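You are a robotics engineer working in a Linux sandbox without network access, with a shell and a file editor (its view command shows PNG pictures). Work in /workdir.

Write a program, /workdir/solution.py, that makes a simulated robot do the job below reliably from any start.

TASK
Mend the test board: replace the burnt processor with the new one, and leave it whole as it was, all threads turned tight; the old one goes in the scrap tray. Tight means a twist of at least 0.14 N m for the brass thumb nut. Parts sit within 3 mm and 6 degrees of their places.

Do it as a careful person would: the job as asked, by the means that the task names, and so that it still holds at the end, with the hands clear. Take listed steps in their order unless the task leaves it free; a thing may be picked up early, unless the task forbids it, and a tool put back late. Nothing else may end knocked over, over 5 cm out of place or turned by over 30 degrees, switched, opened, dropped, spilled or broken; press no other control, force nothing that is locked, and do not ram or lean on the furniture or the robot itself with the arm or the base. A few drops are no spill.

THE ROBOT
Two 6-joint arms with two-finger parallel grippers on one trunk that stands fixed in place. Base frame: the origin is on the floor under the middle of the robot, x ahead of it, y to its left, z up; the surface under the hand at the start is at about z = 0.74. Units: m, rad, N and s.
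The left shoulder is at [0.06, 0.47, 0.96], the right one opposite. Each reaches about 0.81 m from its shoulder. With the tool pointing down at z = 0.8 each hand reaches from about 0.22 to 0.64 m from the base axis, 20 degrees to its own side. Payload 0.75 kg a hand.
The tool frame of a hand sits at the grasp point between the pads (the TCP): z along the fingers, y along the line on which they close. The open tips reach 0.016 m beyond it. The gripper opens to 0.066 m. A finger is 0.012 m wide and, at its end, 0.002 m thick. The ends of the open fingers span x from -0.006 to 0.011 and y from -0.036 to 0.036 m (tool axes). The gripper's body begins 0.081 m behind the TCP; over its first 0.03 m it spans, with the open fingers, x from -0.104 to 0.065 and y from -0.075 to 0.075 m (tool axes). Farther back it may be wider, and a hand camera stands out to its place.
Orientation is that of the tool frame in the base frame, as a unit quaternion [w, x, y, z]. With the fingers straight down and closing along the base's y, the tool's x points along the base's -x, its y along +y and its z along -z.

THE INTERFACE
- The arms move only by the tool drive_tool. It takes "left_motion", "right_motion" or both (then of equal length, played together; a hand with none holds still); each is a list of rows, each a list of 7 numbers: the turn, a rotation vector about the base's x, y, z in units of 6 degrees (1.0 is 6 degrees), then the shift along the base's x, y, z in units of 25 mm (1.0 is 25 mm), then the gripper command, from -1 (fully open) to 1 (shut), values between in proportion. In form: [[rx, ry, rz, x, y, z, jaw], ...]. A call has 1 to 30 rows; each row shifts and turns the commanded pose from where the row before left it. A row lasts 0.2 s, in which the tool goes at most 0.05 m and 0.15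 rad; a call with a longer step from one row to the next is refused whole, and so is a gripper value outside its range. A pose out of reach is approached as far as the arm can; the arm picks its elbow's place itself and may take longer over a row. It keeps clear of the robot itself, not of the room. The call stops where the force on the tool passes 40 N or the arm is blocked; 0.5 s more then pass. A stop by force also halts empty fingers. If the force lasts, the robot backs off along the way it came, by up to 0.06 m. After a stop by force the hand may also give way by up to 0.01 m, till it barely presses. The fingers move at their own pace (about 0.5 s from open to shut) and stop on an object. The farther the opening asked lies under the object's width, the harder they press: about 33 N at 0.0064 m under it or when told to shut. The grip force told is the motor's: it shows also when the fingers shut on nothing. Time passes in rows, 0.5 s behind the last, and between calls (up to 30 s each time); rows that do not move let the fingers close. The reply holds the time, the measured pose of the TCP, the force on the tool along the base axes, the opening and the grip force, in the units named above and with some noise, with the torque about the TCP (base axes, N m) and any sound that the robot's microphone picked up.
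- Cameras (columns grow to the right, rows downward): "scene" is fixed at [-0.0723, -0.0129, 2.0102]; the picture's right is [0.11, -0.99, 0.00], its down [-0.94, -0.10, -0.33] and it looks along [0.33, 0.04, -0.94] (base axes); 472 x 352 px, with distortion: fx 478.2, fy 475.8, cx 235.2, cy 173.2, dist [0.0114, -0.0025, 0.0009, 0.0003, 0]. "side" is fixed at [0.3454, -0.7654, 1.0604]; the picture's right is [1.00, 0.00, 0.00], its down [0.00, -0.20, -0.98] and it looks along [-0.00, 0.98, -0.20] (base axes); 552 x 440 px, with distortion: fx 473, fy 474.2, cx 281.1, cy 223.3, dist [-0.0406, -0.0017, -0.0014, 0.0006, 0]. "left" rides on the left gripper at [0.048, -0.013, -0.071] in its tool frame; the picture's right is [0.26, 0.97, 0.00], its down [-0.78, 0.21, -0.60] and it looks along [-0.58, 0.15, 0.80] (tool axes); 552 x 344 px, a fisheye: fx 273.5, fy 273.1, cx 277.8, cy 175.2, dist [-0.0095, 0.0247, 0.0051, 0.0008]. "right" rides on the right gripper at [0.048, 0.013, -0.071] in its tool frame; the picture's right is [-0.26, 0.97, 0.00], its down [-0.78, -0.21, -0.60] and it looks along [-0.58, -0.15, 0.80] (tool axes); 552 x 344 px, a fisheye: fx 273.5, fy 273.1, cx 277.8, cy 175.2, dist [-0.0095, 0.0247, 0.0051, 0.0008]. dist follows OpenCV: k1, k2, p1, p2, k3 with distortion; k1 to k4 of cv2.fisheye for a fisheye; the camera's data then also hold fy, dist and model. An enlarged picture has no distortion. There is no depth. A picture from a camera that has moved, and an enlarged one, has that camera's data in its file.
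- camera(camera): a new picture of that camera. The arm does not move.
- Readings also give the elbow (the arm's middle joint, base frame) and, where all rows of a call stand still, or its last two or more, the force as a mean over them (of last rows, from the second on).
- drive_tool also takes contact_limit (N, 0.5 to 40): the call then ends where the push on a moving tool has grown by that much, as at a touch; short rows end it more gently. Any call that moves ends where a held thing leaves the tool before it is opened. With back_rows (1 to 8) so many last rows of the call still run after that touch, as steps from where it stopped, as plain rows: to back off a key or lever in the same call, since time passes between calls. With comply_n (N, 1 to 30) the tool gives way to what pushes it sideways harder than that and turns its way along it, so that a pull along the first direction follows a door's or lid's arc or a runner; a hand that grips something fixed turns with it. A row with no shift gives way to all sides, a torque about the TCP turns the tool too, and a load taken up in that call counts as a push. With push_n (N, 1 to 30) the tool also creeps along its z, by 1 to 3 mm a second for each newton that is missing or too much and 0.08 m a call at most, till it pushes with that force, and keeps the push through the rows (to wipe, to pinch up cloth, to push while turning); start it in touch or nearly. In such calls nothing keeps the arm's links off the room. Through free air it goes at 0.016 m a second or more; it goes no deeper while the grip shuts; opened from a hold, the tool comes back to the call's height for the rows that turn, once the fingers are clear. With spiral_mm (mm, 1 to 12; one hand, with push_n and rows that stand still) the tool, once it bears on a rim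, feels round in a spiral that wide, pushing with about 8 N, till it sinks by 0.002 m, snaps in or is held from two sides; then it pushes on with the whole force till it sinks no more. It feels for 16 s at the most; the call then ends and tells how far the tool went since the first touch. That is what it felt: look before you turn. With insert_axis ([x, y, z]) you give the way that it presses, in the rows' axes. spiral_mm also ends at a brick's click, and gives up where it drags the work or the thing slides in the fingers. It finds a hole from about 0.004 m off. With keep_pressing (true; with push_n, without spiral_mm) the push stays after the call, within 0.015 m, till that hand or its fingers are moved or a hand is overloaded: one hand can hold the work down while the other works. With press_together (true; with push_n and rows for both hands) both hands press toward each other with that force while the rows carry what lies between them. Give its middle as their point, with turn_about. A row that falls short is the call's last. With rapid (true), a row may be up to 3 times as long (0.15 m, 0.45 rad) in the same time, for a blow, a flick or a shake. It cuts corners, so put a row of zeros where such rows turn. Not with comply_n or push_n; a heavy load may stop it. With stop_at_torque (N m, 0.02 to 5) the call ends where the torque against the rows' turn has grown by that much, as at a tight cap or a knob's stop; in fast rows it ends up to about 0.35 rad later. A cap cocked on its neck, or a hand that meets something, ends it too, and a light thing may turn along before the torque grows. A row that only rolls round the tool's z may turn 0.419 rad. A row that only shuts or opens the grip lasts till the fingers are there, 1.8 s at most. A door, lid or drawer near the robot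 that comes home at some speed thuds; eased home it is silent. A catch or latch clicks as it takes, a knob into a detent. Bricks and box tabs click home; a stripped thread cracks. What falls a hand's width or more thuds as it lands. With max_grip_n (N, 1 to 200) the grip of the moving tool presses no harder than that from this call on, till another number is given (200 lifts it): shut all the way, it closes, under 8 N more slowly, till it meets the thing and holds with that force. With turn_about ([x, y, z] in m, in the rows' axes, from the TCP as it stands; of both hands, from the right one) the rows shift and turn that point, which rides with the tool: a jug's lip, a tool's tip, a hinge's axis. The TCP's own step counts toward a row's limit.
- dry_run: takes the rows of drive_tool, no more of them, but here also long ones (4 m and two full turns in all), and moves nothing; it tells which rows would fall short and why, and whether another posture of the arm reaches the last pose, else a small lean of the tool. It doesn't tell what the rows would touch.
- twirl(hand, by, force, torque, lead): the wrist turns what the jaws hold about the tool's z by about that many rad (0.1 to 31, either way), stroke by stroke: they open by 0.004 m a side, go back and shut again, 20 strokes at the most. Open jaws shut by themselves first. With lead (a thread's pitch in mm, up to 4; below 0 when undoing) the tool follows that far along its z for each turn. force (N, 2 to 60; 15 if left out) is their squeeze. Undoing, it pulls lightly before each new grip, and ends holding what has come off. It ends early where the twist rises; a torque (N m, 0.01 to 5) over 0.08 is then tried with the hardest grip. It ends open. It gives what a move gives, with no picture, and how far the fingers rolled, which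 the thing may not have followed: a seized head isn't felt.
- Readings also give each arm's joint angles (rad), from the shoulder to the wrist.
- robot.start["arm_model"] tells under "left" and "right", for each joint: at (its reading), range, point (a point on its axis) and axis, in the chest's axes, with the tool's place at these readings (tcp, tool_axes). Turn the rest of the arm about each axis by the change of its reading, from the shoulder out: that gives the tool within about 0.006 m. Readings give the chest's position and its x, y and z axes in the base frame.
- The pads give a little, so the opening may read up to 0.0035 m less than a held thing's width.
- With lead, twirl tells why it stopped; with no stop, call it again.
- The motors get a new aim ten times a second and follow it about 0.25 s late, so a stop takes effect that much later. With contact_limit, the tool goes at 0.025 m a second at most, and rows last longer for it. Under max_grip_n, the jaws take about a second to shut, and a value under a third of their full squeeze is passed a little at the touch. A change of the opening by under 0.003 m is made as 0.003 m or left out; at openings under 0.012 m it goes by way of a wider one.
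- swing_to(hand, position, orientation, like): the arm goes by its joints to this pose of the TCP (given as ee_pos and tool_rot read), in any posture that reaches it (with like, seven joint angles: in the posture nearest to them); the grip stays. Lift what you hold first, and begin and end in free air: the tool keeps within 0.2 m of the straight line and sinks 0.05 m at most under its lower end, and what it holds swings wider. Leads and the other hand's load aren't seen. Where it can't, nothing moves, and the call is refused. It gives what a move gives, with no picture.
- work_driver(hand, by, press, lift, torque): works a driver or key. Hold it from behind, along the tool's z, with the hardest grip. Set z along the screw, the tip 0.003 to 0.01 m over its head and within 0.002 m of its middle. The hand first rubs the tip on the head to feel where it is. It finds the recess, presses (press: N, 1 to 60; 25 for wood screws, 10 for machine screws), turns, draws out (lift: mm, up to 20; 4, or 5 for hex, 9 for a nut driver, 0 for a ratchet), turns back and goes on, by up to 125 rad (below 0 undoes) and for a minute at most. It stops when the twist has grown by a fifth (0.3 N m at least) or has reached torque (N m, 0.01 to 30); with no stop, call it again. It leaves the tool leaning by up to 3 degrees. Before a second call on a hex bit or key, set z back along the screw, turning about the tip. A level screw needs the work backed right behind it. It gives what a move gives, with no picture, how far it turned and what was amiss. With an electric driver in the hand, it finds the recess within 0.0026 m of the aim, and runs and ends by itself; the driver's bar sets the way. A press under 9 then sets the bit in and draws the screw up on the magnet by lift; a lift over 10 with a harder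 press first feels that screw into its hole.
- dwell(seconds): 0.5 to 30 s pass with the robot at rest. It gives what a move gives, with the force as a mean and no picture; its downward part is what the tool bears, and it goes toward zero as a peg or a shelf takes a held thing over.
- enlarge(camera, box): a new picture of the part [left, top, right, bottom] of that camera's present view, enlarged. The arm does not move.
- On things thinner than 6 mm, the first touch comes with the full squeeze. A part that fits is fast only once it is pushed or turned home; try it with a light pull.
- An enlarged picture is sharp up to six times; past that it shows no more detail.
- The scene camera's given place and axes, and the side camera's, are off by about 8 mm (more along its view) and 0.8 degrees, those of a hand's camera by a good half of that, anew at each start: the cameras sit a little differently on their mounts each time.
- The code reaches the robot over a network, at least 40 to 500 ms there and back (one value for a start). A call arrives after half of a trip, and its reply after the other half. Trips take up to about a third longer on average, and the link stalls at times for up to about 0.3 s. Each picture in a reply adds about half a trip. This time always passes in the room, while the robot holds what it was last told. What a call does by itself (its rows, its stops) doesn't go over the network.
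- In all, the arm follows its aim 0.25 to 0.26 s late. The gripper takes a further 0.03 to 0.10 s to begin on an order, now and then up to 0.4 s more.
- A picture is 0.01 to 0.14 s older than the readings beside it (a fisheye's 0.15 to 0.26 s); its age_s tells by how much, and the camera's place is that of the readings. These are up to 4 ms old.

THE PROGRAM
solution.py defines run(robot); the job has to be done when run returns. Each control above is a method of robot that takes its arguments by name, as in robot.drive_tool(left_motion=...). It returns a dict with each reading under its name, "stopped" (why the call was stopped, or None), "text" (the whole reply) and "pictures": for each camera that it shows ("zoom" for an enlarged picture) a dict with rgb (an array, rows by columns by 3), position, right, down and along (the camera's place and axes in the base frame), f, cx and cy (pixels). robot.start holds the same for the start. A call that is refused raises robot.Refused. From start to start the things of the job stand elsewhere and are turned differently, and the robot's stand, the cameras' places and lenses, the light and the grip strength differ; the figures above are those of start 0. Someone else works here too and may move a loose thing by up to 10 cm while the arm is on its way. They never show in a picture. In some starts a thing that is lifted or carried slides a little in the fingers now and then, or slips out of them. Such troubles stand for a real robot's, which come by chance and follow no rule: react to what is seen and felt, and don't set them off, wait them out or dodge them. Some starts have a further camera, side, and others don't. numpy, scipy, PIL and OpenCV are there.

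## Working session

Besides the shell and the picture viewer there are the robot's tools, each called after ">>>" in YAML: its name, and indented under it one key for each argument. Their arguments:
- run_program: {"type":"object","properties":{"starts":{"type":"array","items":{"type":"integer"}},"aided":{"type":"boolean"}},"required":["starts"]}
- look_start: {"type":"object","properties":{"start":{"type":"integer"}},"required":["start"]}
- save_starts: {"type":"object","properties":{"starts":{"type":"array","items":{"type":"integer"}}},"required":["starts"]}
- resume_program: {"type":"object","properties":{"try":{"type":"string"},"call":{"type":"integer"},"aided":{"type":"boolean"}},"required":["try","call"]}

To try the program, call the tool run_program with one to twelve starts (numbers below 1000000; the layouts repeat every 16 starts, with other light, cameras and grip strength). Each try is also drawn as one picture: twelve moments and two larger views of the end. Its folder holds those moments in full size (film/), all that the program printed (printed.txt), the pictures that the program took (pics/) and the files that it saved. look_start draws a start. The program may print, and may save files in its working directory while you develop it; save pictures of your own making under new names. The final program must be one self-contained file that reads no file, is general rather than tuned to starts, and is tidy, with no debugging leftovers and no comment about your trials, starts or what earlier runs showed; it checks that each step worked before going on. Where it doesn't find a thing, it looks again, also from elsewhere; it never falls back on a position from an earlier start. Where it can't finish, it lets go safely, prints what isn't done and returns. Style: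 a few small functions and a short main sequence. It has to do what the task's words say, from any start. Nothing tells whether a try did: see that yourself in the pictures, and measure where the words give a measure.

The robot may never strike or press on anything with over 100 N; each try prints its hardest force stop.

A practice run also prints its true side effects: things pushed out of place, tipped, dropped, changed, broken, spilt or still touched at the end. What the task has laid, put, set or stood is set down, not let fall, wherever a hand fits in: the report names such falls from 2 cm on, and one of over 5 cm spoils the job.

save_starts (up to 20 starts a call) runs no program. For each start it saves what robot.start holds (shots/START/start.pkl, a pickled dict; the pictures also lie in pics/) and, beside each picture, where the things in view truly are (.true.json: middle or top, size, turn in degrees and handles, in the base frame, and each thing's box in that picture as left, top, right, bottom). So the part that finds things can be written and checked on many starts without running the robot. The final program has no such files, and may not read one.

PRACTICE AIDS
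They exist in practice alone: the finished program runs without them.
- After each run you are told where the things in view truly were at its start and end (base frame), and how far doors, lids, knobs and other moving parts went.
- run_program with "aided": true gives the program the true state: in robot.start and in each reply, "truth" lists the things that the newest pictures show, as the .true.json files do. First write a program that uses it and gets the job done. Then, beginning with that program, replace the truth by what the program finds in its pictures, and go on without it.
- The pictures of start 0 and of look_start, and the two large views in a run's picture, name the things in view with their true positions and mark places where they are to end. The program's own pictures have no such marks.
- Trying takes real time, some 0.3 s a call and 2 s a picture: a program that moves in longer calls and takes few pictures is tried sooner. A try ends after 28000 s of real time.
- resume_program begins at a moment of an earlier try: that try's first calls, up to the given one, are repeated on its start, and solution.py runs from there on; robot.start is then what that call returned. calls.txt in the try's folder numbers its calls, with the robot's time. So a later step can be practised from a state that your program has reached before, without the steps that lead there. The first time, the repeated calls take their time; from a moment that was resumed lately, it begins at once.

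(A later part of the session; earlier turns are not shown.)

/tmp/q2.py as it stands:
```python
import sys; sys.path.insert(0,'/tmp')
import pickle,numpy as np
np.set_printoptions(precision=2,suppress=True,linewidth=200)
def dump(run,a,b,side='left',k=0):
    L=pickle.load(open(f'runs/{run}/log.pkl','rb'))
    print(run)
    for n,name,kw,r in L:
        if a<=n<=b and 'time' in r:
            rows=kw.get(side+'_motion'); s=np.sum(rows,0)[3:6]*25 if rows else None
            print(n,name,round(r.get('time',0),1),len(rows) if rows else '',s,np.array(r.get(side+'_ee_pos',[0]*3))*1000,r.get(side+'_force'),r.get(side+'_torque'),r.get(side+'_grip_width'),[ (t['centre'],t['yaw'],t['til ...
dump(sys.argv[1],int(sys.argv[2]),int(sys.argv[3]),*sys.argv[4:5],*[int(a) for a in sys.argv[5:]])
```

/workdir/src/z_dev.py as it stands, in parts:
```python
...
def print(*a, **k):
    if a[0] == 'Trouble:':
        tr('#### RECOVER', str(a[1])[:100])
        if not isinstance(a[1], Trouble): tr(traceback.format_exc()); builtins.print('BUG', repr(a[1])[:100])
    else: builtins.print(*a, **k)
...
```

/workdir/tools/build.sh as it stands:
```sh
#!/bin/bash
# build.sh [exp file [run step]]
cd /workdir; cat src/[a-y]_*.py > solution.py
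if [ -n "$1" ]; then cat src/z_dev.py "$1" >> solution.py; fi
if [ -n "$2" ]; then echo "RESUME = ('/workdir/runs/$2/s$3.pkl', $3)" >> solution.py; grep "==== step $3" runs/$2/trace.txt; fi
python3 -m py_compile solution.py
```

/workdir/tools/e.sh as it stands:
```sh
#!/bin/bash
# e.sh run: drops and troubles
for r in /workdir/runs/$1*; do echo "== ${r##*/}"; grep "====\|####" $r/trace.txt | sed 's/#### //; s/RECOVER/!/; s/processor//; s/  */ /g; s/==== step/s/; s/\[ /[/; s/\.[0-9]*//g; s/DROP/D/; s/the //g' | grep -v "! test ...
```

>>> run_program:
  starts: [278,280,281,282,283,284,285,286,288,289,290,291]
  aided: true

```text
start 278: the program ran to its end; ended at 2065 s after 1384 calls; force stops 0; side effects: none; picture: runs/079_start278/film.png
truly, at the start (base frame, m): new processor middle [0.311, -0.234, 0.755], turned -104.0 degrees; finned aluminium block middle [0.462, -0.038, 0.78], turned -90.0 degrees; black clamp bar middle [0.462, -0.038, 0.773], turned -90.0 degrees; brass thumb nut middle [0.462, 0.022, 0.788], turned -90.0 degrees; brass thumb nut middle [0.462, -0.098, 0.788], turned -90.0 degrees; rig scrap top [0.457, -0.213, 0.744], turned -103.0 degrees; pink chip rest middle [0.311, -0.234, 0.746], turned -104.0 degrees; scrap tray middle [0.457, -0.213, 0.751], turned -103.0 degrees; pink chip rest middle [0.312, 0.167, 0.746], turned -90.0 degrees; black blower middle [0.317, -0.415, 0.745], turned -98.0 degrees; disk caddy middle [0.437, -0.413, 0.745], turned -87.0 degrees; swab tube middle [0.365, 0.357, 0.781], turned -90.0 degrees; copper heat pipe middle [0.547, -0.508, 0.753], turned -90.0 degrees; blue main board middle [0.377, -0.56, 0.748], turned -88.0 degrees
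truly, at the end (base frame, m): new processor middle [0.462, -0.038, 0.761], turned -90.0 degrees; finned aluminium block middle [0.462, -0.038, 0.78], turned -90.0 degrees; black clamp bar middle [0.463, -0.037, 0.774], turned -90.0 degrees; brass thumb nut middle [0.462, 0.022, 0.789], turned -139.0 degrees; brass thumb nut middle [0.462, -0.098, 0.788], turned -89.0 degrees; burnt processor middle [0.448, -0.221, 0.746], turned -102.0 degrees; rig scrap top [0.457, -0.213, 0.744], turned -103.0 degrees; yellow dusting brush middle [0.365, 0.47, 0.785], turned -90.0 degrees; blue spray bottle middle [0.365, 0.585, 0.793], turned -90.0 degrees; orange spray cap middle [0.365, 0.525, 0.752], turned -90.0 degrees; blue main board middle [0.377, -0.56, 0.748], turned -88.0 degrees; swab tube middle [0.365, 0.357, 0.781], turned -90.0 degrees; black blower middle [0.317, -0.415, 0.745], turned -98.0 degrees; green swab lid middle [0.365, 0.413, 0.748], turned -90.0 degrees; disk caddy middle [0.437, -0.413, 0.745], turned -87.0 degrees; copper heat pipe middle [0.547, -0.508, 0.753], turned -90.0 degrees
DONE

start 280: the program ran to its end; ended at 1615 s after 1061 calls; force stops 0; side effects: none; picture: runs/079_start280/film.png
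truly, at the start (base frame, m): new processor middle [0.294, 0.01, 0.755], turned -100.0 degrees; finned aluminium block middle [0.412, 0.162, 0.78], turned -90.0 degrees; black clamp bar middle [0.412, 0.162, 0.773], turned -90.0 degrees; brass thumb nut middle [0.412, 0.222, 0.788], turned -90.0 degrees; brass thumb nut middle [0.412, 0.102, 0.788], turned -90.0 degrees; rig scrap top [0.437, -0.038, 0.744], turned -90.0 degrees; pink chip rest middle [0.294, 0.01, 0.746], turned -100.0 degrees; scrap tray middle [0.437, -0.038, 0.751], turned -90.0 degrees; disk caddy middle [0.387, -0.213, 0.745], turned -87.0 degrees; black blower middle [0.267, -0.215, 0.745], turned -98.0 degrees; copper heat pipe middle [0.497, -0.308, 0.753], turned -90.0 degrees; pink chip rest middle [0.262, 0.367, 0.746], turned -90.0 degrees; pink cooler rest middle [0.497, -0.31, 0.748], turned -90.0 degrees; swab tube middle [0.315, 0.557, 0.781], turned -90.0 degrees; blue main board middle [0.327, -0.36, 0.748], turned -88.0 degrees; test board leaflet middle [0.69, 0.202, 0.873], turned -75.0 degrees
truly, at the end (base frame, m): new processor middle [0.412, 0.162, 0.761], turned -91.0 degrees; finned aluminium block middle [0.412, 0.162, 0.78], turned -90.0 degrees; black clamp bar middle [0.413, 0.162, 0.774], turned -90.0 degrees; brass thumb nut middle [0.412, 0.222, 0.789], turned 39.0 degrees; brass thumb nut middle [0.412, 0.102, 0.788], turned -58.0 degrees; burnt processor middle [0.429, -0.029, 0.746], turned -90.0 degrees; rig scrap top [0.437, -0.038, 0.744], turned -90.0 degrees; swab tube middle [0.315, 0.557, 0.781], turned -90.0 degrees; yellow dusting brush middle [0.315, 0.67, 0.785], turned -90.0 degrees; green swab lid middle [0.315, 0.613, 0.748], turned -90.0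 degrees; blue main board middle [0.327, -0.36, 0.748], turned -88.0 degrees; pink chip rest middle [0.262, 0.367, 0.746], turned -90.0 degrees; orange spray cap middle [0.315, 0.725, 0.752], turned -90.0 degrees; blue spray bottle middle [0.315, 0.785, 0.793], turned -90.0 degrees; pink cooler rest middle [0.497, -0.31, 0.748], turned -90.0 degrees; white cleaning caddy middle [0.5, 0.69, 0.754], turned -90.0 degrees
DONE

start 281: the program ran to its end; ended at 1542 s after 1162 calls; force stops 0; side effects: none; picture: runs/079_start281/film.png
truly, at the start (base frame, m): new processor middle [0.297, -0.039, 0.755], turned -92.0 degrees; finned aluminium block middle [0.412, 0.112, 0.78], turned -90.0 degrees; black clamp bar middle [0.412, 0.112, 0.773], turned -90.0 degrees; brass thumb nut middle [0.412, 0.172, 0.788], turned -90.0 degrees; brass thumb nut middle [0.412, 0.052, 0.788], turned -90.0 degrees; rig scrap top [0.424, -0.088, 0.744], turned -56.0 degrees; pink chip rest middle [0.297, -0.039, 0.746], turned -92.0 degrees; scrap tray middle [0.424, -0.088, 0.751], turned -56.0 degrees; black blower middle [0.267, -0.265, 0.745], turned -98.0 degrees; disk caddy middle [0.387, -0.263, 0.745], turned -87.0 degrees; pink chip rest middle [0.262, 0.317, 0.746], turned -90.0 degrees; copper heat pipe middle [0.497, -0.358, 0.753], turned -90.0 degrees
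truly, at the end (base frame, m): new processor middle [0.412, 0.112, 0.761], turned -90.0 degrees; finned aluminium block middle [0.412, 0.112, 0.78], turned -90.0 degrees; black clamp bar middle [0.413, 0.111, 0.774], turned -90.0 degrees; brass thumb nut middle [0.412, 0.172, 0.789], turned -79.0 degrees; brass thumb nut middle [0.412, 0.052, 0.788], turned -124.0 degrees; burnt processor middle [0.419, -0.079, 0.746], turned -57.0 degrees; rig scrap top [0.424, -0.088, 0.744], turned -56.0 degrees; swab tube middle [0.315, 0.507, 0.781], turned -90.0 degrees; yellow dusting brush middle [0.315, 0.62, 0.785], turned -90.0 degrees; green swab lid middle [0.315, 0.563, 0.748], turned -90.0 degrees; blue main board middle [0.327, -0.41, 0.748], turned -88.0 degrees; orange spray cap middle [0.315, 0.675, 0.752], turned -90.0 degrees; blue spray bottle middle [0.315, 0.735, 0.793], turned -90.0 degrees; pink chip rest middle [0.262, 0.317, 0.746], turned -90.0 degrees; pink cooler rest middle [0.497, -0.36, 0.748], turned -90.0 degrees; black blower middle [0.267, -0.265, 0.745], turned -98.0 degrees
DONE

start 282: the program ran to its end; ended at 1582 s after 1242 calls; force stops 0; side effects: none; picture: runs/079_start282/film.png
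truly, at the start (base frame, m): new processor middle [0.315, -0.034, 0.755], turned -96.0 degrees; finned aluminium block middle [0.462, 0.062, 0.78], turned -90.0 degrees; black clamp bar middle [0.462, 0.062, 0.773], turned -90.0 degrees; brass thumb nut middle [0.462, 0.122, 0.788], turned -90.0 degrees; brass thumb nut middle [0.462, 0.002, 0.788], turned -90.0 degrees; rig scrap top [0.487, -0.138, 0.744], turned -90.0 degrees; pink chip rest middle [0.315, -0.034, 0.746], turned -96.0 degrees; pink chip rest middle [0.312, 0.267, 0.746], turned -90.0 degrees; scrap tray middle [0.487, -0.138, 0.751], turned -90.0 degrees; black blower middle [0.317, -0.315, 0.745], turned -98.0 degrees; disk caddy middle [0.437, -0.313, 0.745], turned -87.0 degrees; swab tube middle [0.365, 0.457, 0.781], turned -90.0 degrees; test board leaflet middle [0.72, 0.113, 0.873], turned -90.0 degrees; copper heat pipe middle [0.547, -0.408, 0.753], turned -90.0 degrees; blue main board middle [0.377, -0.46, 0.748], turned -88.0 degrees
truly, at the end (base frame, m): new processor middle [0.462, 0.062, 0.761], turned -90.0 degrees; finned aluminium block middle [0.462, 0.063, 0.78], turned -90.0 degrees; black clamp bar middle [0.463, 0.062, 0.774], turned -90.0 degrees; brass thumb nut middle [0.462, 0.122, 0.789], turned 84.0 degrees; brass thumb nut middle [0.462, 0.002, 0.788], turned -55.0 degrees; burnt processor middle [0.471, -0.147, 0.746], turned -90.0 degrees; rig scrap top [0.486, -0.138, 0.744], turned -90.0 degrees; yellow dusting brush middle [0.365, 0.57, 0.785], turned -90.0 degrees; swab tube middle [0.365, 0.457, 0.781], turned -90.0 degrees; green swab lid middle [0.365, 0.513, 0.748], turned -90.0 degrees; orange spray cap middle [0.365, 0.625, 0.752], turned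 -90.0 degrees; blue main board middle [0.377, -0.46, 0.748], turned -88.0 degrees; blue spray bottle middle [0.365, 0.685, 0.793], turned -90.0 degrees; black blower middle [0.317, -0.315, 0.745], turned -98.0 degrees; pink chip rest middle [0.312, 0.267, 0.746], turned -90.0 degrees; disk caddy middle [0.437, -0.313, 0.745], turned -87.0 degrees
DONE

start 283: the program ran to its end; ended at 1477 s after 1252 calls; force stops 1, the hardest at 40 N; side effects: none; picture: runs/079_start283/film.png
truly, at the start (base frame, m): new processor middle [0.302, 0.016, 0.755], turned -81.0 degrees; finned aluminium block middle [0.462, 0.062, 0.78], turned -90.0 degrees; black clamp bar middle [0.462, 0.062, 0.773], turned -90.0 degrees; brass thumb nut middle [0.462, 0.122, 0.788], turned -90.0 degrees; brass thumb nut middle [0.462, 0.002, 0.788], turned -90.0 degrees; rig scrap top [0.487, -0.138, 0.744], turned -90.0 degrees; scrap tray middle [0.487, -0.138, 0.751], turned -90.0 degrees; disk caddy middle [0.437, -0.313, 0.745], turned -87.0 degrees; black blower middle [0.317, -0.315, 0.745], turned -98.0 degrees; pink chip rest middle [0.302, 0.016, 0.746], turned -81.0 degrees; test board leaflet middle [0.693, -0.077, 0.873], turned -91.0 degrees; pink chip rest middle [0.312, 0.267, 0.746], turned -90.0 degrees; copper heat pipe middle [0.547, -0.408, 0.753], turned -90.0 degrees; pink cooler rest middle [0.547, -0.41, 0.748], turned -90.0 degrees; blue main board middle [0.377, -0.46, 0.748], turned -88.0 degrees; swab tube middle [0.365, 0.457, 0.781], turned -90.0 degrees
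truly, at the end (base frame, m): new processor middle [0.462, 0.062, 0.761], turned -91.0 degrees; finned aluminium block middle [0.462, 0.062, 0.78], turned -90.0 degrees; black clamp bar middle [0.463, 0.061, 0.774], turned -90.0 degrees; brass thumb nut middle [0.462, 0.122, 0.789], turned 19.0 degrees; brass thumb nut middle [0.462, 0.002, 0.788], turned -59.0 degrees; burnt processor middle [0.478, -0.139, 0.746], turned -90.0 degrees; rig scrap top [0.487, -0.138, 0.744], turned -90.0 degrees; yellow dusting brush middle [0.365, 0.57, 0.785], turned -90.0 degrees; swab tube middle [0.365, 0.457, 0.781], turned -90.0 degrees; green swab lid middle [0.365, 0.513, 0.748], turned -90.0 degrees; orange spray cap middle [0.365, 0.625, 0.752], turned -90.0 degrees; blue main board middle [0.377, -0.46, 0.748], turned -88.0 degrees; blue spray bottle middle [0.365, 0.685, 0.793], turned -90.0 degrees; black blower middle [0.317, -0.315, 0.745], turned -98.0 degrees; pink chip rest middle [0.312, 0.267, 0.746], turned -90.0 degrees; disk caddy middle [0.437, -0.313, 0.745], turned -87.0 degrees
DONE

start 284: the program ran to its end; ended at 1297 s after 1184 calls; force stops 0; side effects: none; picture: runs/079_start284/film.png
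truly, at the start (base frame, m): new processor middle [0.323, -0.138, 0.755], turned -119.0 degrees; finned aluminium block middle [0.412, 0.112, 0.78], turned -90.0 degrees; black clamp bar middle [0.412, 0.112, 0.773], turned -90.0 degrees; brass thumb nut middle [0.412, 0.172, 0.788], turned -90.0 degrees; brass thumb nut middle [0.412, 0.052, 0.788], turned -90.0 degrees; rig scrap top [0.437, -0.088, 0.744], turned -90.0 degrees; pink chip rest middle [0.323, -0.138, 0.746], turned -119.0 degrees; scrap tray middle [0.437, -0.088, 0.751], turned -90.0 degrees; disk caddy middle [0.387, -0.263, 0.745], turned -87.0 degrees; black blower middle [0.267, -0.265, 0.745], turned -98.0 degrees; pink chip rest middle [0.262, 0.317, 0.746], turned -90.0 degrees; copper heat pipe middle [0.497, -0.358, 0.753], turned -90.0 degrees; pink cooler rest middle [0.497, -0.36, 0.748], turned -90.0 degrees; blue main board middle [0.327, -0.41, 0.748], turned -88.0 degrees; swab tube middle [0.315, 0.507, 0.781], turned -90.0 degrees; test board leaflet middle [0.735, -0.022, 0.873], turned -88.0 degrees
truly, at the end (base frame, m): new processor middle [0.412, 0.112, 0.761], turned -91.0 degrees; finned aluminium block middle [0.412, 0.112, 0.78], turned -90.0 degrees; black clamp bar middle [0.413, 0.111, 0.773], turned -90.0 degrees; brass thumb nut middle [0.412, 0.172, 0.789], turned 49.0 degrees; brass thumb nut middle [0.412, 0.052, 0.788], turned 66.0 degrees; burnt processor middle [0.433, -0.081, 0.746], turned -91.0 degrees; rig scrap top [0.437, -0.088, 0.744], turned -90.0 degrees; swab tube middle [0.315, 0.507, 0.781], turned -90.0 degrees; yellow dusting brush middle [0.315, 0.62, 0.785], turned -90.0 degrees; green swab lid middle [0.315, 0.563, 0.748], turned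 -90.0 degrees; blue main board middle [0.327, -0.41, 0.748], turned -88.0 degrees; orange spray cap middle [0.315, 0.675, 0.752], turned -90.0 degrees; blue spray bottle middle [0.315, 0.735, 0.793], turned -90.0 degrees; pink chip rest middle [0.262, 0.317, 0.746], turned -90.0 degrees; pink cooler rest middle [0.497, -0.36, 0.748], turned -90.0 degrees; black blower middle [0.267, -0.265, 0.745], turned -98.0 degrees
DONE

start 285: the program ran to its end; ended at 1381 s after 1088 calls; force stops 0; side effects: none; picture: runs/079_start285/film.png
truly, at the start (base frame, m): new processor middle [0.278, -0.009, 0.755], turned -59.0 degrees; finned aluminium block middle [0.362, 0.212, 0.78], turned -90.0 degrees; black clamp bar middle [0.362, 0.212, 0.773], turned -90.0 degrees; brass thumb nut middle [0.362, 0.272, 0.788], turned -90.0 degrees; brass thumb nut middle [0.362, 0.152, 0.788], turned -90.0 degrees; rig scrap top [0.387, 0.012, 0.744], turned -90.0 degrees; pink chip rest middle [0.278, -0.009, 0.746], turned -59.0 degrees; scrap tray middle [0.387, 0.012, 0.751], turned -90.0 degrees; pink chip rest middle [0.212, 0.417, 0.746], turned -90.0 degrees; disk caddy middle [0.337, -0.163, 0.745], turned -87.0 degrees; black blower middle [0.217, -0.165, 0.745], turned -98.0 degrees; swab tube middle [0.265, 0.607, 0.781], turned -90.0 degrees; test board leaflet middle [0.601, 0.12, 0.873], turned -84.0 degrees; copper heat pipe middle [0.447, -0.258, 0.753], turned -90.0 degrees; green swab lid middle [0.265, 0.663, 0.748], turned -90.0 degrees; pink cooler rest middle [0.447, -0.26, 0.748], turned -90.0 degrees
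truly, at the end (base frame, m): new processor middle [0.362, 0.212, 0.761], turned -90.0 degrees; finned aluminium block middle [0.362, 0.212, 0.78], turned -90.0 degrees; black clamp bar middle [0.361, 0.212, 0.773], turned -90.0 degrees; brass thumb nut middle [0.362, 0.272, 0.788], turned -73.0 degrees; brass thumb nut middle [0.362, 0.152, 0.789], turned 5.0 degrees; burnt processor middle [0.381, 0.021, 0.746], turned -90.0 degrees; rig scrap top [0.387, 0.012, 0.744], turned -90.0 degrees; swab tube middle [0.265, 0.607, 0.781], turned -90.0 degrees; pink chip rest middle [0.212, 0.417, 0.746], turned -90.0 degrees; green swab lid middle [0.265, 0.663, 0.748], turned -90.0 degrees; yellow dusting brush middle [0.265, 0.72, 0.785], turned -90.0 degrees; blue main board middle [0.277, -0.31, 0.748], turned -88.0 degrees; orange spray cap middle [0.265, 0.775, 0.752], turned -90.0 degrees; right lid hinge middle [0.547, -0.365, 0.766], turned -85.0 degrees; white cleaning caddy middle [0.45, 0.74, 0.754], turned -90.0 degrees; blue spray bottle middle [0.265, 0.835, 0.793], turned -90.0 degrees
DONE

start 286: the program ran to its end; ended at 1465 s after 1258 calls; force stops 0; side effects: none; picture: runs/079_start286/film.png
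truly, at the start (base frame, m): new processor middle [0.293, -0.105, 0.755], turned -56.0 degrees; finned aluminium block middle [0.412, 0.112, 0.78], turned -90.0 degrees; black clamp bar middle [0.412, 0.112, 0.773], turned -90.0 degrees; brass thumb nut middle [0.412, 0.172, 0.788], turned -90.0 degrees; brass thumb nut middle [0.412, 0.052, 0.788], turned -90.0 degrees; rig scrap top [0.437, -0.088, 0.744], turned -90.0 degrees; pink chip rest middle [0.293, -0.105, 0.746], turned -56.0 degrees; pink chip rest middle [0.262, 0.317, 0.746], turned -90.0 degrees; scrap tray middle [0.437, -0.088, 0.751], turned -90.0 degrees; black blower middle [0.267, -0.265, 0.745], turned -98.0 degrees; disk caddy middle [0.387, -0.263, 0.745], turned -87.0 degrees; test board leaflet middle [0.691, 0.093, 0.873], turned -109.0 degrees; swab tube middle [0.315, 0.507, 0.781], turned -90.0 degrees; copper heat pipe middle [0.497, -0.358, 0.753], turned -90.0 degrees
truly, at the end (base frame, m): new processor middle [0.412, 0.112, 0.761], turned -90.0 degrees; finned aluminium block middle [0.412, 0.112, 0.78], turned -90.0 degrees; black clamp bar middle [0.413, 0.111, 0.774], turned -90.0 degrees; brass thumb nut middle [0.412, 0.172, 0.789], turned 38.0 degrees; brass thumb nut middle [0.412, 0.052, 0.788], turned -74.0 degrees; burnt processor middle [0.429, -0.08, 0.746], turned -90.0 degrees; rig scrap top [0.436, -0.088, 0.744], turned -90.0 degrees; swab tube middle [0.315, 0.507, 0.781], turned -90.0 degrees; yellow dusting brush middle [0.315, 0.62, 0.785], turned -90.0 degrees; green swab lid middle [0.315, 0.563, 0.748], turned -90.0 degrees; blue main board middle [0.327, -0.41, 0.748], turned -88.0 degrees; orange spray cap middle [0.315, 0.675, 0.752], turned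 -90.0 degrees; blue spray bottle middle [0.315, 0.735, 0.793], turned -90.0 degrees; pink chip rest middle [0.262, 0.317, 0.746], turned -90.0 degrees; pink cooler rest middle [0.497, -0.36, 0.748], turned -90.0 degrees; black blower middle [0.267, -0.265, 0.745], turned -98.0 degrees
DONE

start 288: the program ran to its end; ended at 1713 s after 1294 calls; force stops 0; side effects: none; picture: runs/079_start288/film.png
truly, at the start (base frame, m): new processor middle [0.267, 0.008, 0.755], turned -86.0 degrees; finned aluminium block middle [0.412, 0.112, 0.78], turned -90.0 degrees; black clamp bar middle [0.412, 0.112, 0.773], turned -90.0 degrees; brass thumb nut middle [0.412, 0.172, 0.788], turned -90.0 degrees; brass thumb nut middle [0.412, 0.052, 0.788], turned -90.0 degrees; rig scrap top [0.437, -0.088, 0.744], turned -90.0 degrees; scrap tray middle [0.437, -0.088, 0.751], turned -90.0 degrees; disk caddy middle [0.387, -0.263, 0.745], turned -87.0 degrees; pink chip rest middle [0.267, 0.008, 0.746], turned -86.0 degrees; black blower middle [0.267, -0.265, 0.745], turned -98.0 degrees; copper heat pipe middle [0.497, -0.358, 0.753], turned -90.0 degrees; pink cooler rest middle [0.497, -0.36, 0.748], turned -90.0 degrees; pink chip rest middle [0.262, 0.317, 0.746], turned -90.0 degrees; test board leaflet middle [0.689, 0.059, 0.873], turned -72.0 degrees; blue main board middle [0.327, -0.41, 0.748], turned -88.0 degrees; left lid hinge middle [0.597, -0.395, 0.766], turned -95.0 degrees
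truly, at the end (base frame, m): new processor middle [0.412, 0.112, 0.761], turned -90.0 degrees; finned aluminium block middle [0.412, 0.112, 0.78], turned -90.0 degrees; black clamp bar middle [0.413, 0.111, 0.774], turned -90.0 degrees; brass thumb nut middle [0.412, 0.172, 0.789], turned -43.0 degrees; brass thumb nut middle [0.412, 0.052, 0.788], turned 153.0 degrees; burnt processor middle [0.431, -0.082, 0.746], turned -90.0 degrees; rig scrap top [0.436, -0.088, 0.744], turned -90.0 degrees; swab tube middle [0.315, 0.507, 0.781], turned -90.0 degrees; yellow dusting brush middle [0.315, 0.62, 0.785], turned -90.0 degrees; green swab lid middle [0.315, 0.563, 0.748], turned -90.0 degrees; blue main board middle [0.327, -0.41, 0.748], turned -88.0 degrees; orange spray cap middle [0.315, 0.675, 0.752], turned -90.0 degrees; blue spray bottle middle [0.315, 0.735, 0.793], turned -90.0 degrees; pink chip rest middle [0.262, 0.317, 0.746], turned -90.0 degrees; pink cooler rest middle [0.497, -0.36, 0.748], turned -90.0 degrees; black blower middle [0.267, -0.265, 0.745], turned -98.0 degrees
DONE

start 289: the program ran to its end; ended at 1320 s after 1061 calls; force stops 0; side effects: none; picture: runs/079_start289/film.png
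truly, at the start (base frame, m): new processor middle [0.31, 0.062, 0.755], turned -91.0 degrees; finned aluminium block middle [0.412, 0.212, 0.78], turned -90.0 degrees; black clamp bar middle [0.412, 0.212, 0.773], turned -90.0 degrees; brass thumb nut middle [0.412, 0.272, 0.788], turned -90.0 degrees; brass thumb nut middle [0.412, 0.152, 0.788], turned -90.0 degrees; rig scrap top [0.424, 0.036, 0.744], turned 24.0 degrees; pink chip rest middle [0.31, 0.062, 0.746], turned -91.0 degrees; scrap tray middle [0.424, 0.036, 0.751], turned 24.0 degrees; disk caddy middle [0.387, -0.163, 0.745], turned -87.0 degrees; black blower middle [0.267, -0.165, 0.745], turned -98.0 degrees; swab tube middle [0.315, 0.607, 0.781], turned -90.0 degrees; copper heat pipe middle [0.497, -0.258, 0.753], turned -90.0 degrees; test board leaflet middle [0.655, 0.116, 0.873], turned -88.0 degrees; pink chip rest middle [0.262, 0.417, 0.746], turned -90.0 degrees; pink cooler rest middle [0.497, -0.26, 0.748], turned -90.0 degrees; blue main board middle [0.327, -0.31, 0.748], turned -88.0 degrees
truly, at the end (base frame, m): new processor middle [0.412, 0.212, 0.761], turned -90.0 degrees; finned aluminium block middle [0.412, 0.212, 0.78], turned -90.0 degrees; black clamp bar middle [0.413, 0.211, 0.774], turned -90.0 degrees; brass thumb nut middle [0.412, 0.272, 0.789], turned 19.0 degrees; brass thumb nut middle [0.412, 0.152, 0.788], turned -40.0 degrees; burnt processor middle [0.417, 0.043, 0.746], turned -66.0 degrees; rig scrap top [0.424, 0.036, 0.744], turned 24.0 degrees; swab tube middle [0.315, 0.607, 0.781], turned -90.0 degrees; pink chip rest middle [0.262, 0.417, 0.746], turned -90.0 degrees; green swab lid middle [0.315, 0.663, 0.748], turned -90.0 degrees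; yellow dusting brush middle [0.315, 0.72, 0.785], turned -90.0 degrees; blue main board middle [0.327, -0.31, 0.748], turned -88.0 degrees; orange spray cap middle [0.315, 0.775, 0.752], turned -90.0 degrees; blue spray bottle middle [0.315, 0.835, 0.793], turned -90.0 degrees; white cleaning caddy middle [0.5, 0.74, 0.754], turned -90.0 degrees; right lid hinge middle [0.597, -0.365, 0.766], turned -85.0 degrees
DONE

start 290: the program ran to its end; ended at 1613 s after 1194 calls; force stops 0; side effects: none; picture: runs/079_start290/film.png
truly, at the start (base frame, m): new processor middle [0.342, 0.041, 0.755], turned -93.0 degrees; finned aluminium block middle [0.462, 0.212, 0.78], turned -90.0 degrees; black clamp bar middle [0.462, 0.212, 0.773], turned -90.0 degrees; brass thumb nut middle [0.462, 0.272, 0.788], turned -90.0 degrees; brass thumb nut middle [0.462, 0.152, 0.788], turned -90.0 degrees; rig scrap top [0.487, 0.012, 0.744], turned -90.0 degrees; pink chip rest middle [0.342, 0.041, 0.746], turned -93.0 degrees; scrap tray middle [0.487, 0.012, 0.751], turned -90.0 degrees; black blower middle [0.317, -0.165, 0.745], turned -98.0 degrees; disk caddy middle [0.437, -0.163, 0.745], turned -87.0 degrees; pink chip rest middle [0.312, 0.417, 0.746], turned -90.0 degrees; copper heat pipe middle [0.547, -0.258, 0.753], turned -90.0 degrees; swab tube middle [0.365, 0.607, 0.781], turned -90.0 degrees; blue main board middle [0.377, -0.31, 0.748], turned -88.0 degrees; test board leaflet middle [0.691, 0.194, 0.873], turned -91.0 degrees; pink cooler rest middle [0.547, -0.26, 0.748], turned -90.0 degrees
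truly, at the end (base frame, m): new processor middle [0.462, 0.212, 0.761], turned -90.0 degrees; finned aluminium block middle [0.462, 0.212, 0.78], turned -90.0 degrees; black clamp bar middle [0.463, 0.211, 0.774], turned -90.0 degrees; brass thumb nut middle [0.462, 0.272, 0.789], turned 172.0 degrees; brass thumb nut middle [0.462, 0.152, 0.788], turned -126.0 degrees; burnt processor middle [0.478, 0.021, 0.746], turned -90.0 degrees; rig scrap top [0.486, 0.013, 0.744], turned -90.0 degrees; swab tube middle [0.365, 0.607, 0.781], turned -90.0 degrees; pink chip rest middle [0.312, 0.417, 0.746], turned -90.0 degrees; green swab lid middle [0.365, 0.663, 0.748], turned -90.0 degrees; yellow dusting brush middle [0.365, 0.72, 0.785], turned -90.0 degrees; blue main board middle [0.377, -0.31, 0.748], turned -88.0 degrees; orange spray cap middle [0.365, 0.775, 0.752], turned -90.0 degrees; blue spray bottle middle [0.365, 0.835, 0.793], turned -90.0 degrees; black blower middle [0.317, -0.165, 0.745], turned -98.0 degrees
DONE

start 291: the program ran to its end; ended at 1589 s after 1101 calls; force stops 0; side effects: none; picture: runs/079_start291/film.png
truly, at the start (base frame, m): new processor middle [0.273, -0.03, 0.755], turned -61.0 degrees; finned aluminium block middle [0.412, 0.112, 0.78], turned -90.0 degrees; black clamp bar middle [0.412, 0.112, 0.773], turned -90.0 degrees; brass thumb nut middle [0.412, 0.172, 0.788], turned -90.0 degrees; brass thumb nut middle [0.412, 0.052, 0.788], turned -90.0 degrees; rig scrap top [0.437, -0.088, 0.744], turned -90.0 degrees; pink chip rest middle [0.273, -0.03, 0.746], turned -61.0 degrees; scrap tray middle [0.437, -0.088, 0.751], turned -90.0 degrees; disk caddy middle [0.387, -0.263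, 0.745], turned -87.0 degrees; black blower middle [0.267, -0.265, 0.745], turned -98.0 degrees; test board leaflet middle [0.627, 0.028, 0.873], turned -91.0 degrees; pink chip rest middle [0.262, 0.317, 0.746], turned -90.0 degrees; copper heat pipe middle [0.497, -0.358, 0.753], turned -90.0 degrees; pink cooler rest middle [0.497, -0.36, 0.748], turned -90.0 degrees; blue main board middle [0.327, -0.41, 0.748], turned -88.0 degrees; swab tube middle [0.315, 0.507, 0.781], turned -90.0 degrees
truly, at the end (base frame, m): new processor middle [0.412, 0.112, 0.761], turned -90.0 degrees; finned aluminium block middle [0.412, 0.112, 0.78], turned -90.0 degrees; black clamp bar middle [0.413, 0.111, 0.774], turned -90.0 degrees; brass thumb nut middle [0.412, 0.172, 0.789], turned 106.0 degrees; brass thumb nut middle [0.412, 0.052, 0.788], turned -122.0 degrees; burnt processor middle [0.432, -0.078, 0.746], turned -91.0 degrees; rig scrap top [0.437, -0.088, 0.744], turned -90.0 degrees; swab tube middle [0.315, 0.507, 0.781], turned -90.0 degrees; yellow dusting brush middle [0.315, 0.62, 0.785], turned -90.0 degrees; green swab lid middle [0.315, 0.563, 0.748], turned -90.0 degrees; blue main board middle [0.327, -0.41, 0.748], turned -88.0 degrees; orange spray cap middle [0.315, 0.675, 0.752], turned -90.0 degrees; blue spray bottle middle [0.315, 0.735, 0.793], turned -90.0 degrees; pink chip rest middle [0.262, 0.317, 0.746], turned -90.0 degrees; pink cooler rest middle [0.497, -0.36, 0.748], turned -90.0 degrees; black blower middle [0.267, -0.265, 0.745], turned -98.0 degrees
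DONE
```

```bash
cd /workdir && tools/e.sh 079 110 | grep -v '^$'; grep -h -B6 "RECOVER" runs/079_start278/trace.txt runs/079_start283/trace.txt | grep -v "find:\|set_aside" | cut -c1-190 | head -50
```

```text
== 079_start278
s5 546 ! stopped in row 11 (right hand): held thing left tool; commanded pose is now measured
s7 709 ! left nut is not as it should be
== 079_start280
== 079_start281
s7 646 ! left nut does not catch its thread
== 079_start282
s8 931 ! stopped in row 11 (left hand): arm was blocked (hand on something outside); commanded pose i
== 079_start283
s2 322 ! stopped in row 1 (right hand): force on tool passed its limit at 40 N (readings are from
s4 521 ! burnt is not as it should be
== 079_start284
s5 544 ! stopped in row 8 (left hand): held thing left tool; commanded pose is now measured o
== 079_start285
== 079_start286
s4 440 ! burnt is not as it should be
== 079_start288
s4 426 ! burnt is not as it should be
s7 661 ! left nut is not as it should be
== 079_start289
== 079_start290
s4 411 ! stopped in row 9 (left hand): held thing left tool; commanded pose is now measured o
s7 676 ! left nut does not catch its thread
== 079_start291
 540 lower: r [-149.7 -192.6   30.9] y75.6 t178.9 F[-6.4 -5.9 18.9] w33.0 g0.2 off [1.1 1.5 0.1]
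 542 close_on: r [-148.7 -191.6   31.2] y76.1 t178.8 F[-1.3 -1.   6.9] w27.8 g33.0
 544 fit: new processor [-148.5 -192.3   20. ] y-13.9 t0.7 d[ 1.5  5.2 -0.8] m0.77 of 15 T:(-148,-192,21 y-14 t1)
 544 check_hold: [ 0.8 -0.2 18.8] tilt [-1.3 -0.5]
 545    !! [drive_tool] stopped in row 11 (right hand): the held thing left the tool; the commanded pose is now th
 546    xx drive: stopped in row 11 (right hand): the held thing left the tool; the commanded pose is now the measured one
 546 #### RECOVER stopped in row 11 (right hand): the held thing left the tool; the commanded pose is now the measured
--
 703 fit: left nut [-57.4 150.    0.5] y-0.0 t0.5 d[-1.4  0.8  0.2] m0.95 of 1 T:(-57,150,0 y164 t0) (-77,-145,0 y161 t0)
 709 fit: FAIL left nut [-57.4 150.    0.5] y-0.0 t0.0 d[ 0. -0.  0.] m0.00 of 1 T:(-66,234,0 y30 t180) (-77,-145,0 y161 t0)
 709 #### RECOVER the left nut is not as it should be
--
 317 close_on: r [ -1.1 -61.   66.1] y-112.0 t170.5 F[10.1 13.2 -0.1] w20.7 g32.6
 317 regrip: z42.40
 319 roll: q2.88 lag -16 T-0.02 z66.2 w20.3
 321    !! [drive_tool] stopped in row 1 (right hand): the force on the tool passed its limit at 40 N (the reading
 322    xx drive: stopped in row 1 (right hand): the force on the tool passed its limit at 40 N (the readings are from after the stop); the commanded pose is now the measured one
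 322    xx comes_off: stopped in row 1 (right hand): the force on the tool passed its limit at 40 N (the readings are from after the stop); the commanded pose is now the measured one
 322 #### RECOVER stopped in row 1 (right hand): the force on the tool passed its limit at 40 N (the readings are from
--
 501 sink: 0.5,0.2,10.5 0.2,0.9,6.7 0.0,1.3,5.6 0.2,1.1,5.5 0.3,0.9,5.5 F12.0
 501 lower: l [-186.8 -124.9   17.1] y-89.2 t179.7 F[-1.6  7.2 12. ] w27.7 g33.0 off [ 0.3  0.9 -0.5]
 515 fit: burnt processor [-187.1 -122.7   -0.1] y0.5 t1.1 d[-0.1  0.1 -0.1] m1.00 of 1 T:(-186,-123,0 y1 t0)
 521 fit: FAIL burnt processor [-187.1 -122.7   -0.1] y0.5 t0.0 d[0. 0. 0.] m0.00 of 1 T:(-205,-204,0 y1 t0)
 521 #### RECOVER the burnt processor is not as it should be
```

```bash
cd /workdir && awk '$1>=895 && $1<=960' runs/079_start282/trace.txt | cut -c1-210; python3 /tmp/q2.py 079_start283 317 326 right 1; awk '$1>=322 && $1<=362' runs/079_start283/trace.txt | cut -c1-190
```

```text
 900 fit: right nut [  2.  -55.5  57.8] y-0.0 t8.5 d[-0.  -0.   0.1] m0.86 of 15 T:(0,60,38 y-88 t0) (1,-54,55 y168 t8)
 900 check_hold: [ 0.3  0.  22.7] tilt [1.1 0.3]
 901 roll: q2.89 lag -8 T0.0 z80.0 w20.6
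 906 fit: right nut [  0.7 -60.1  50.9] y167.0 t5.8 d[-0.  -0.1 -0. ] m0.97 of 1 T:(0,60,38 y-88 t0) (0,-59,49 y-25 t6)
 906 check_hold: [ 0.3  0.  22.7] tilt [0.7 0.2]
 917 trim: 11 calls, miss [-0.1  0.5 -1.6]
 924 sink: -1.5,1.9,6.6 -0.3,0.3,4.3 -0.3,0.3,4.3 -0.4,0.4,4.2 -0.3,0.4,4.2 -0.2,0.4,4.2 -0.2,0.4,4.1 F11.8
 924 lower: l [ -1.9 -57.3  65.2] y121.9 t173.6 F[ 10.3 -10.7  11.8] w20.2 g32.8 off [-0.2  0.4 -1.9]
 925 roll: q-2.89 lag 10 T0.07 z61.5 w20.2
 927 comes_off: False l [ -1.9 -58.7  61.6] y150.1 t173.5 F[-1.   1.   1.1] w20.2 g33.6
 930    !! [drive_tool] stopped in row 11 (left hand): the arm was blocked (hand on something outside); the comman
 931    xx drive: stopped in row 11 (left hand): the arm was blocked (hand on something outside); the commanded pose is now the measured one
 931    xx roll: stopped in row 11 (left hand): the arm was blocked (hand on something outside); the commanded pose is now the measured one
 931    xx regrip: stopped in row 11 (left hand): the arm was blocked (hand on something outside); the commanded pose is now the measured one
 931 #### RECOVER stopped in row 11 (left hand): the arm was blocked (hand on something outside); the commanded pose i
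 939 find: scrap tray [  25.  -200.6    0. ] y-90.0 t0.0 T:(24,-200,0 y0 t0)
 940 find: right nut [  1. -59.  43.] y-0.0 t0.0 T:(0,60,38 y-88 t0) (0,-60,42 y-6 t0)
 946 fit: right nut [  0.2 -60.   42. ] y-0.3 t0.6 d[-0.4  0.  -1. ] m0.90 of 1 T:(0,60,38 y-88 t0) (0,-60,42 y-6 t0)
 952 fit: right nut [ -0.4 -60.4  41.9] y-0.2 t0.6 d[ 0.2 -0.5 -0. ] m0.89 of 1 T:(0,60,38 y-88 t0) (0,-60,42 y-6 t0)
 958 fit: right nut [ -0.1 -60.4  42.4] y-0.5 t0.3 d[0.3 0.1 0.5] m0.98 of 1 T:(0,60,38 y-88 t0) (0,-60,42 y-6 t0)
079_start283
317 drive_tool 428.5 1 [0. 0. 0.] [461.5   1.1 804.8] [10.1, 13.2, -0.1] [-0.16, 0.27, 0.04] 0.0207 [([0.462, 0.002, 0.792], 116.0, 0)]
318 drive_tool 435.1 30 [-0.1   0.07 -0.01] [462.4   0.4 804.1] [8.4, 8.8, -0.5] [-0.36, 0.26, -0.05] 0.0211 [([0.462, 0.002, 0.793], 41.0, 0)]
319 drive_tool 436.7 5 [ 0.06 -0.06  0.  ] [462.1   1.2 804.9] [-8.0, -8.0, -0.3] [0.2, -0.19, -0.02] 0.0203 [([0.462, 0.002, 0.793], 87.0, 0)]
320 drive_tool 437.6 1 [ 0.02  1.73 15.31] [462.    1.1 805. ] [3.8, 4.8, -9.4] [0.22, -0.35, 0.07] 0.0203 [([0.462, 0.002, 0.793], 87.0, 0)]
321 drive_tool 438.9 1 [0.07 0.72 4.52] [462.1   1.1 804.8] [13.2, 15.8, 3.4] [-0.32, 0.25, -0.04] 0.0203 [([0.462, 0.002, 0.793], 87.0, 0)]
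322 swing_to 439.7  None [462.1   1.1 804.8] [3.4, 4.9, 0.4] [0.11, -0.22, -0.03] 0.0203 [([0.462, 0.002, 0.793], 87.0, 0)]
323 drive_tool 440.8 1 [0. 0. 0.] [462.    1.1 805. ] [2.0, 1.0, -1.7] [0.04, 0.01, -0.01] 0.0343 [([0.462, 0.002, 0.793], 87.0, 0)]
324 drive_tool 442.5 5 [-2.76 -3.01 29.91] [459.6  -2.7 825.6] [13.7, 16.2, -3.8] [0.16, -0.26, 0.06] 0.0343 [([0.462, 0.002, 0.793], 87.0, 0)]
325 swing_to 443.4  None [459.1  -3.5 825. ] [-5.0, -5.9, -3.1] [0.16, -0.12, 0.01] 0.0343 [([0.462, 0.002, 0.793], 87.0, 0)]
326 drive_tool 444.7 3 [ 0.26 -0.07 47.22] [459.2  -3.6 859.3] [2.5, 1.9, -5.5] [0.16, -0.19, 0.02] 0.0343 [([0.462, 0.002, 0.793], 87.0, 0)]
 322    xx drive: stopped in row 1 (right hand): the force on the tool passed its limit at 40 N (the readings are from after the stop); the commanded pose is now the measured one
 322    xx comes_off: stopped in row 1 (right hand): the force on the tool passed its limit at 40 N (the readings are from after the stop); the commanded pose is now the measured one
 322 #### RECOVER stopped in row 1 (right hand): the force on the tool passed its limit at 40 N (the readings are from
 329 find: scrap tray [  25.5 -200.2    0. ] y-90.0 t0.0 T:(25,-200,0 y0 t0)
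 330 find: right nut [  1.1 -59.9  43.3] y-0.0 t0.0 T:(-59,149,0 y161 t0) (0,-60,42 y177 t0)
 336 fit: right nut [ -0.5 -60.   43.3] y0.0 t0.2 d[-0.6 -0.5 -0. ] m0.97 of 1 T:(-59,149,0 y161 t0) (0,-60,42 y177 t0)
 339 set_aside: right nut [ -59.5 -150.     0. ] y-0.0 t0.0
 345 fit: right nut [ -1.4 -62.5  41.7] y0.1 t6.0 d[-1.3 -1.3 -1.5] m0.93 of 1 T:(-59,149,0 y161 t0) (0,-60,42 y177 t0)
 351 fit: right nut [ -1.5 -62.4  41.7] y0.4 t6.1 d[-0.1  0.1  0. ] m0.83 of 1 T:(-59,149,0 y161 t0) (0,-60,42 y177 t0)
```

```bash
cd /workdir && python3 /tmp/q2.py 079_start282 925 933 left 1; python3 - <<'E'
import pickle,numpy as np
L=pickle.load(open('/workdir/runs/079_start282/log.pkl','rb'))
for n,name,kw,r in L:
    if 927<=n<=931: print(n,r['left_joint angles'],r.get('stopped'))
E
grep -h "blocked" runs/0[5-7]*/trace.txt | grep -c '!!'; grep -l "blocked" runs/0[5-7]*/trace.txt;  awk '$1>=345 && $1<=385' runs/079_start283/trace.txt | cut -c1-190
```

```text
079_start282
925 drive_tool 1208.7 29 [-0.03 -0.04  0.01] [461.6   8.7 803.7] [6.2, -7.9, 4.7] [-0.21, 0.01, 0.07] 0.0202 [([0.462, 0.002, 0.792], -45.0, 0)]
926 drive_tool 1209.7 1 [ 6.08 -7.91 34.05] [461.1   8.9 804.1] [-8.6, 8.2, -21.1] [-0.2, -0.12, 0.02] 0.0202 [([0.462, 0.002, 0.792], -45.0, 0)]
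927 drive_tool 1210.7 1 [ -6.08   7.91 -34.05] [461.6   8.8 803.8] [-1.0, 1.0, 1.1] [0.15, 0.09, 0.02] 0.0202 [([0.462, 0.002, 0.792], -45.0, 0)]
928 drive_tool 1211.7 1 [ 1.99 -2.16  9.01] [461.5   8.7 803.9] [-4.2, 5.2, -3.0] [-0.13, -0.13, -0.01] 0.0202 [([0.462, 0.002, 0.792], -46.0, 0)]
929 drive_tool 1212.6 1 [0. 0. 0.] [459.7  11.7 800.2] [9.8, -10.3, -0.9] [0.12, 0.28, 0.02] 0.0313 [([0.462, 0.002, 0.792], -46.0, 0)]
930 drive_tool 1215.4 17 [ 0.03  0.04 -0.01] [483.3  39.3 801.5] [2.6, -3.4, -0.4] [-0.19, -0.12, -0.1] 0.0313 [([0.462, 0.002, 0.792], -96.0, 0)]
931 swing_to 1216.4  None [483.6  40.7 800.6] [-2.8, 2.8, -1.7] [-0.01, -0.16, -0.05] 0.0313 [([0.462, 0.002, 0.792], -96.0, 0)]
932 drive_tool 1217.3 1 [-0.65  0.64 -1.22] [484.   40.7 800.2] [13.3, -12.2, -0.1] [0.26, 0.14, -0.09] 0.0313 [([0.462, 0.002, 0.792], -96.0, 0)]
933 drive_tool 1218.3 1 [0. 0. 0.] [483.9  40.7 800.2] [12.4, -11.8, -1.2] [0.28, 0.14, -0.06] 0.0313 [([0.462, 0.002, 0.792], -96.0, 0)]
927 [0.827, 1.079, 0.0, 0.653, 0.086, 1.299, -2.897] None
928 [0.827, 1.086, 0.0, 0.639, 0.086, 1.311, -2.899] None
929 [0.827, 1.086, 0.0, 0.649, 0.082, 1.311, -2.899] None
930 [0.777, 1.08, 0.0, 0.653, 0.054, 1.333, -0.237] stopped in row 11 (left hand): the arm was blocked (hand on something outside); the commanded pose is now the measured one
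931 [0.775, 1.08, 0.0, 0.656, 0.052, 1.332, -0.241] None
2
runs/051_start61/trace.txt
runs/079_start282/trace.txt
 345 fit: right nut [ -1.4 -62.5  41.7] y0.1 t6.0 d[-1.3 -1.3 -1.5] m0.93 of 1 T:(-59,149,0 y161 t0) (0,-60,42 y177 t0)
 351 fit: right nut [ -1.5 -62.4  41.7] y0.4 t6.1 d[-0.1  0.1  0. ] m0.83 of 1 T:(-59,149,0 y161 t0) (0,-60,42 y177 t0)
 366 sink: -0.8,-1.1,19.8 -1.2,-1.9,14.6 0.6,0.1,12.1 -0.3,-0.8,8.4 -1.0,-0.9,6.8 0.1,0.6,5.7 0.2,0.6,3.4 -0.1,0.4,2.2 -0.6,-0.3,-0.5 F0.8
 366 lower: r [ -1.8 -62.3  64.5] y-111.7 t170.3 F[-10.2 -13.5   0.8] w34.3 g0.0 off [-0.6 -0.3 -0.5]
 373 fit: right nut [  0.1 -60.2  42.9] y0.1 t0.3 d[ 0.1 -0.2  1.2] m0.76 of 1 T:(-59,149,0 y161 t0) (0,-60,42 y177 t0)
 377 close_on: r [ -1.1 -61.3  65. ] y-111.5 t170.0 F[ 5.4  6.1 -0.3] w20.3 g32.8
 377 regrip: z42.22
 379 roll: q2.90 lag -2 T-0.05 z66.3 w20.3
 380 comes_off: True r [ -0.7 -61.7  69.9] y-139.0 t170.3 F[ 3.1  4.1 -6.7] w20.3 g33.0
 382 fit: right nut [  1.8 -59.7  60.4] y0.3 t7.8 d[2.2 1.1 2.2] m0.71 of 15 T:(-59,149,0 y161 t0) (1,-59,57 y149 t20)
 382 check_hold: [-0.   0.3 21.3] tilt [ 2.  -0.4]
```

```bash
cd /workdir && rm -rf bak/src_080 && cp -r src bak/src_080 && tools/build.sh && python3 -m py_compile solution.py && wc -l solution.py && grep -n -i "truth\|open(\|pickle\|DEV\|debug\|trial\|start [0-9]\|TODO" solution.py; grep -n "print(" solution.py; sed -n 1,40p solution.py
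```

```text
1760 solution.py
316:def match_print(view, known, reach):
679:            pairs = match_print(view, self.bench.known, reach)
1727:                print("Trouble:", trouble)
1759:        print("Not done:", "; ".join(name for name, _ in steps))
"""Replace the burnt processor of the test board.

All places are given in the board's frame: the origin lies under the middle of the socket,
x runs from the memory slots to the ports, y along the clamp bar, and z is the base's height.
The hand cameras track the print on the circuit board, which tells where the hands truly are.
"""
from collections import Counter
from contextlib import suppress
from copy import copy
from itertools import cycle, product

import cv2
import numpy as np
from numpy.linalg import inv, norm
from scipy.ndimage import map_coordinates
from scipy.optimize import least_squares
from scipy.spatial.transform import Rotation

MM = 0.001
DEG = np.pi / 180
TABLE = 0.740
PCB = 0.754
PCB_SIDE = 0.170
TIP = 0.016
OPEN = 0.066
STROKE = 2.9
UP = np.array([0.0, 0, 1])
WORKPLACE = np.array([0.38, 0.1, TABLE])  # this and the robot's own measures are in the base frame
PLATFORM_FRONT, PLATFORM_TOP, COLUMN = 0.172, 0.832, 0.085


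class Trouble(Exception):
    """A step that did not work."""


# ---------------------------------------------------------------- geometry

def frame(place=(0, 0, 0), turn=(0, 0, 0)):
    pose = np.eye(4)
    pose[:3, :3] = cv2.Rodrigues(np.array(turn, float))[0]
```

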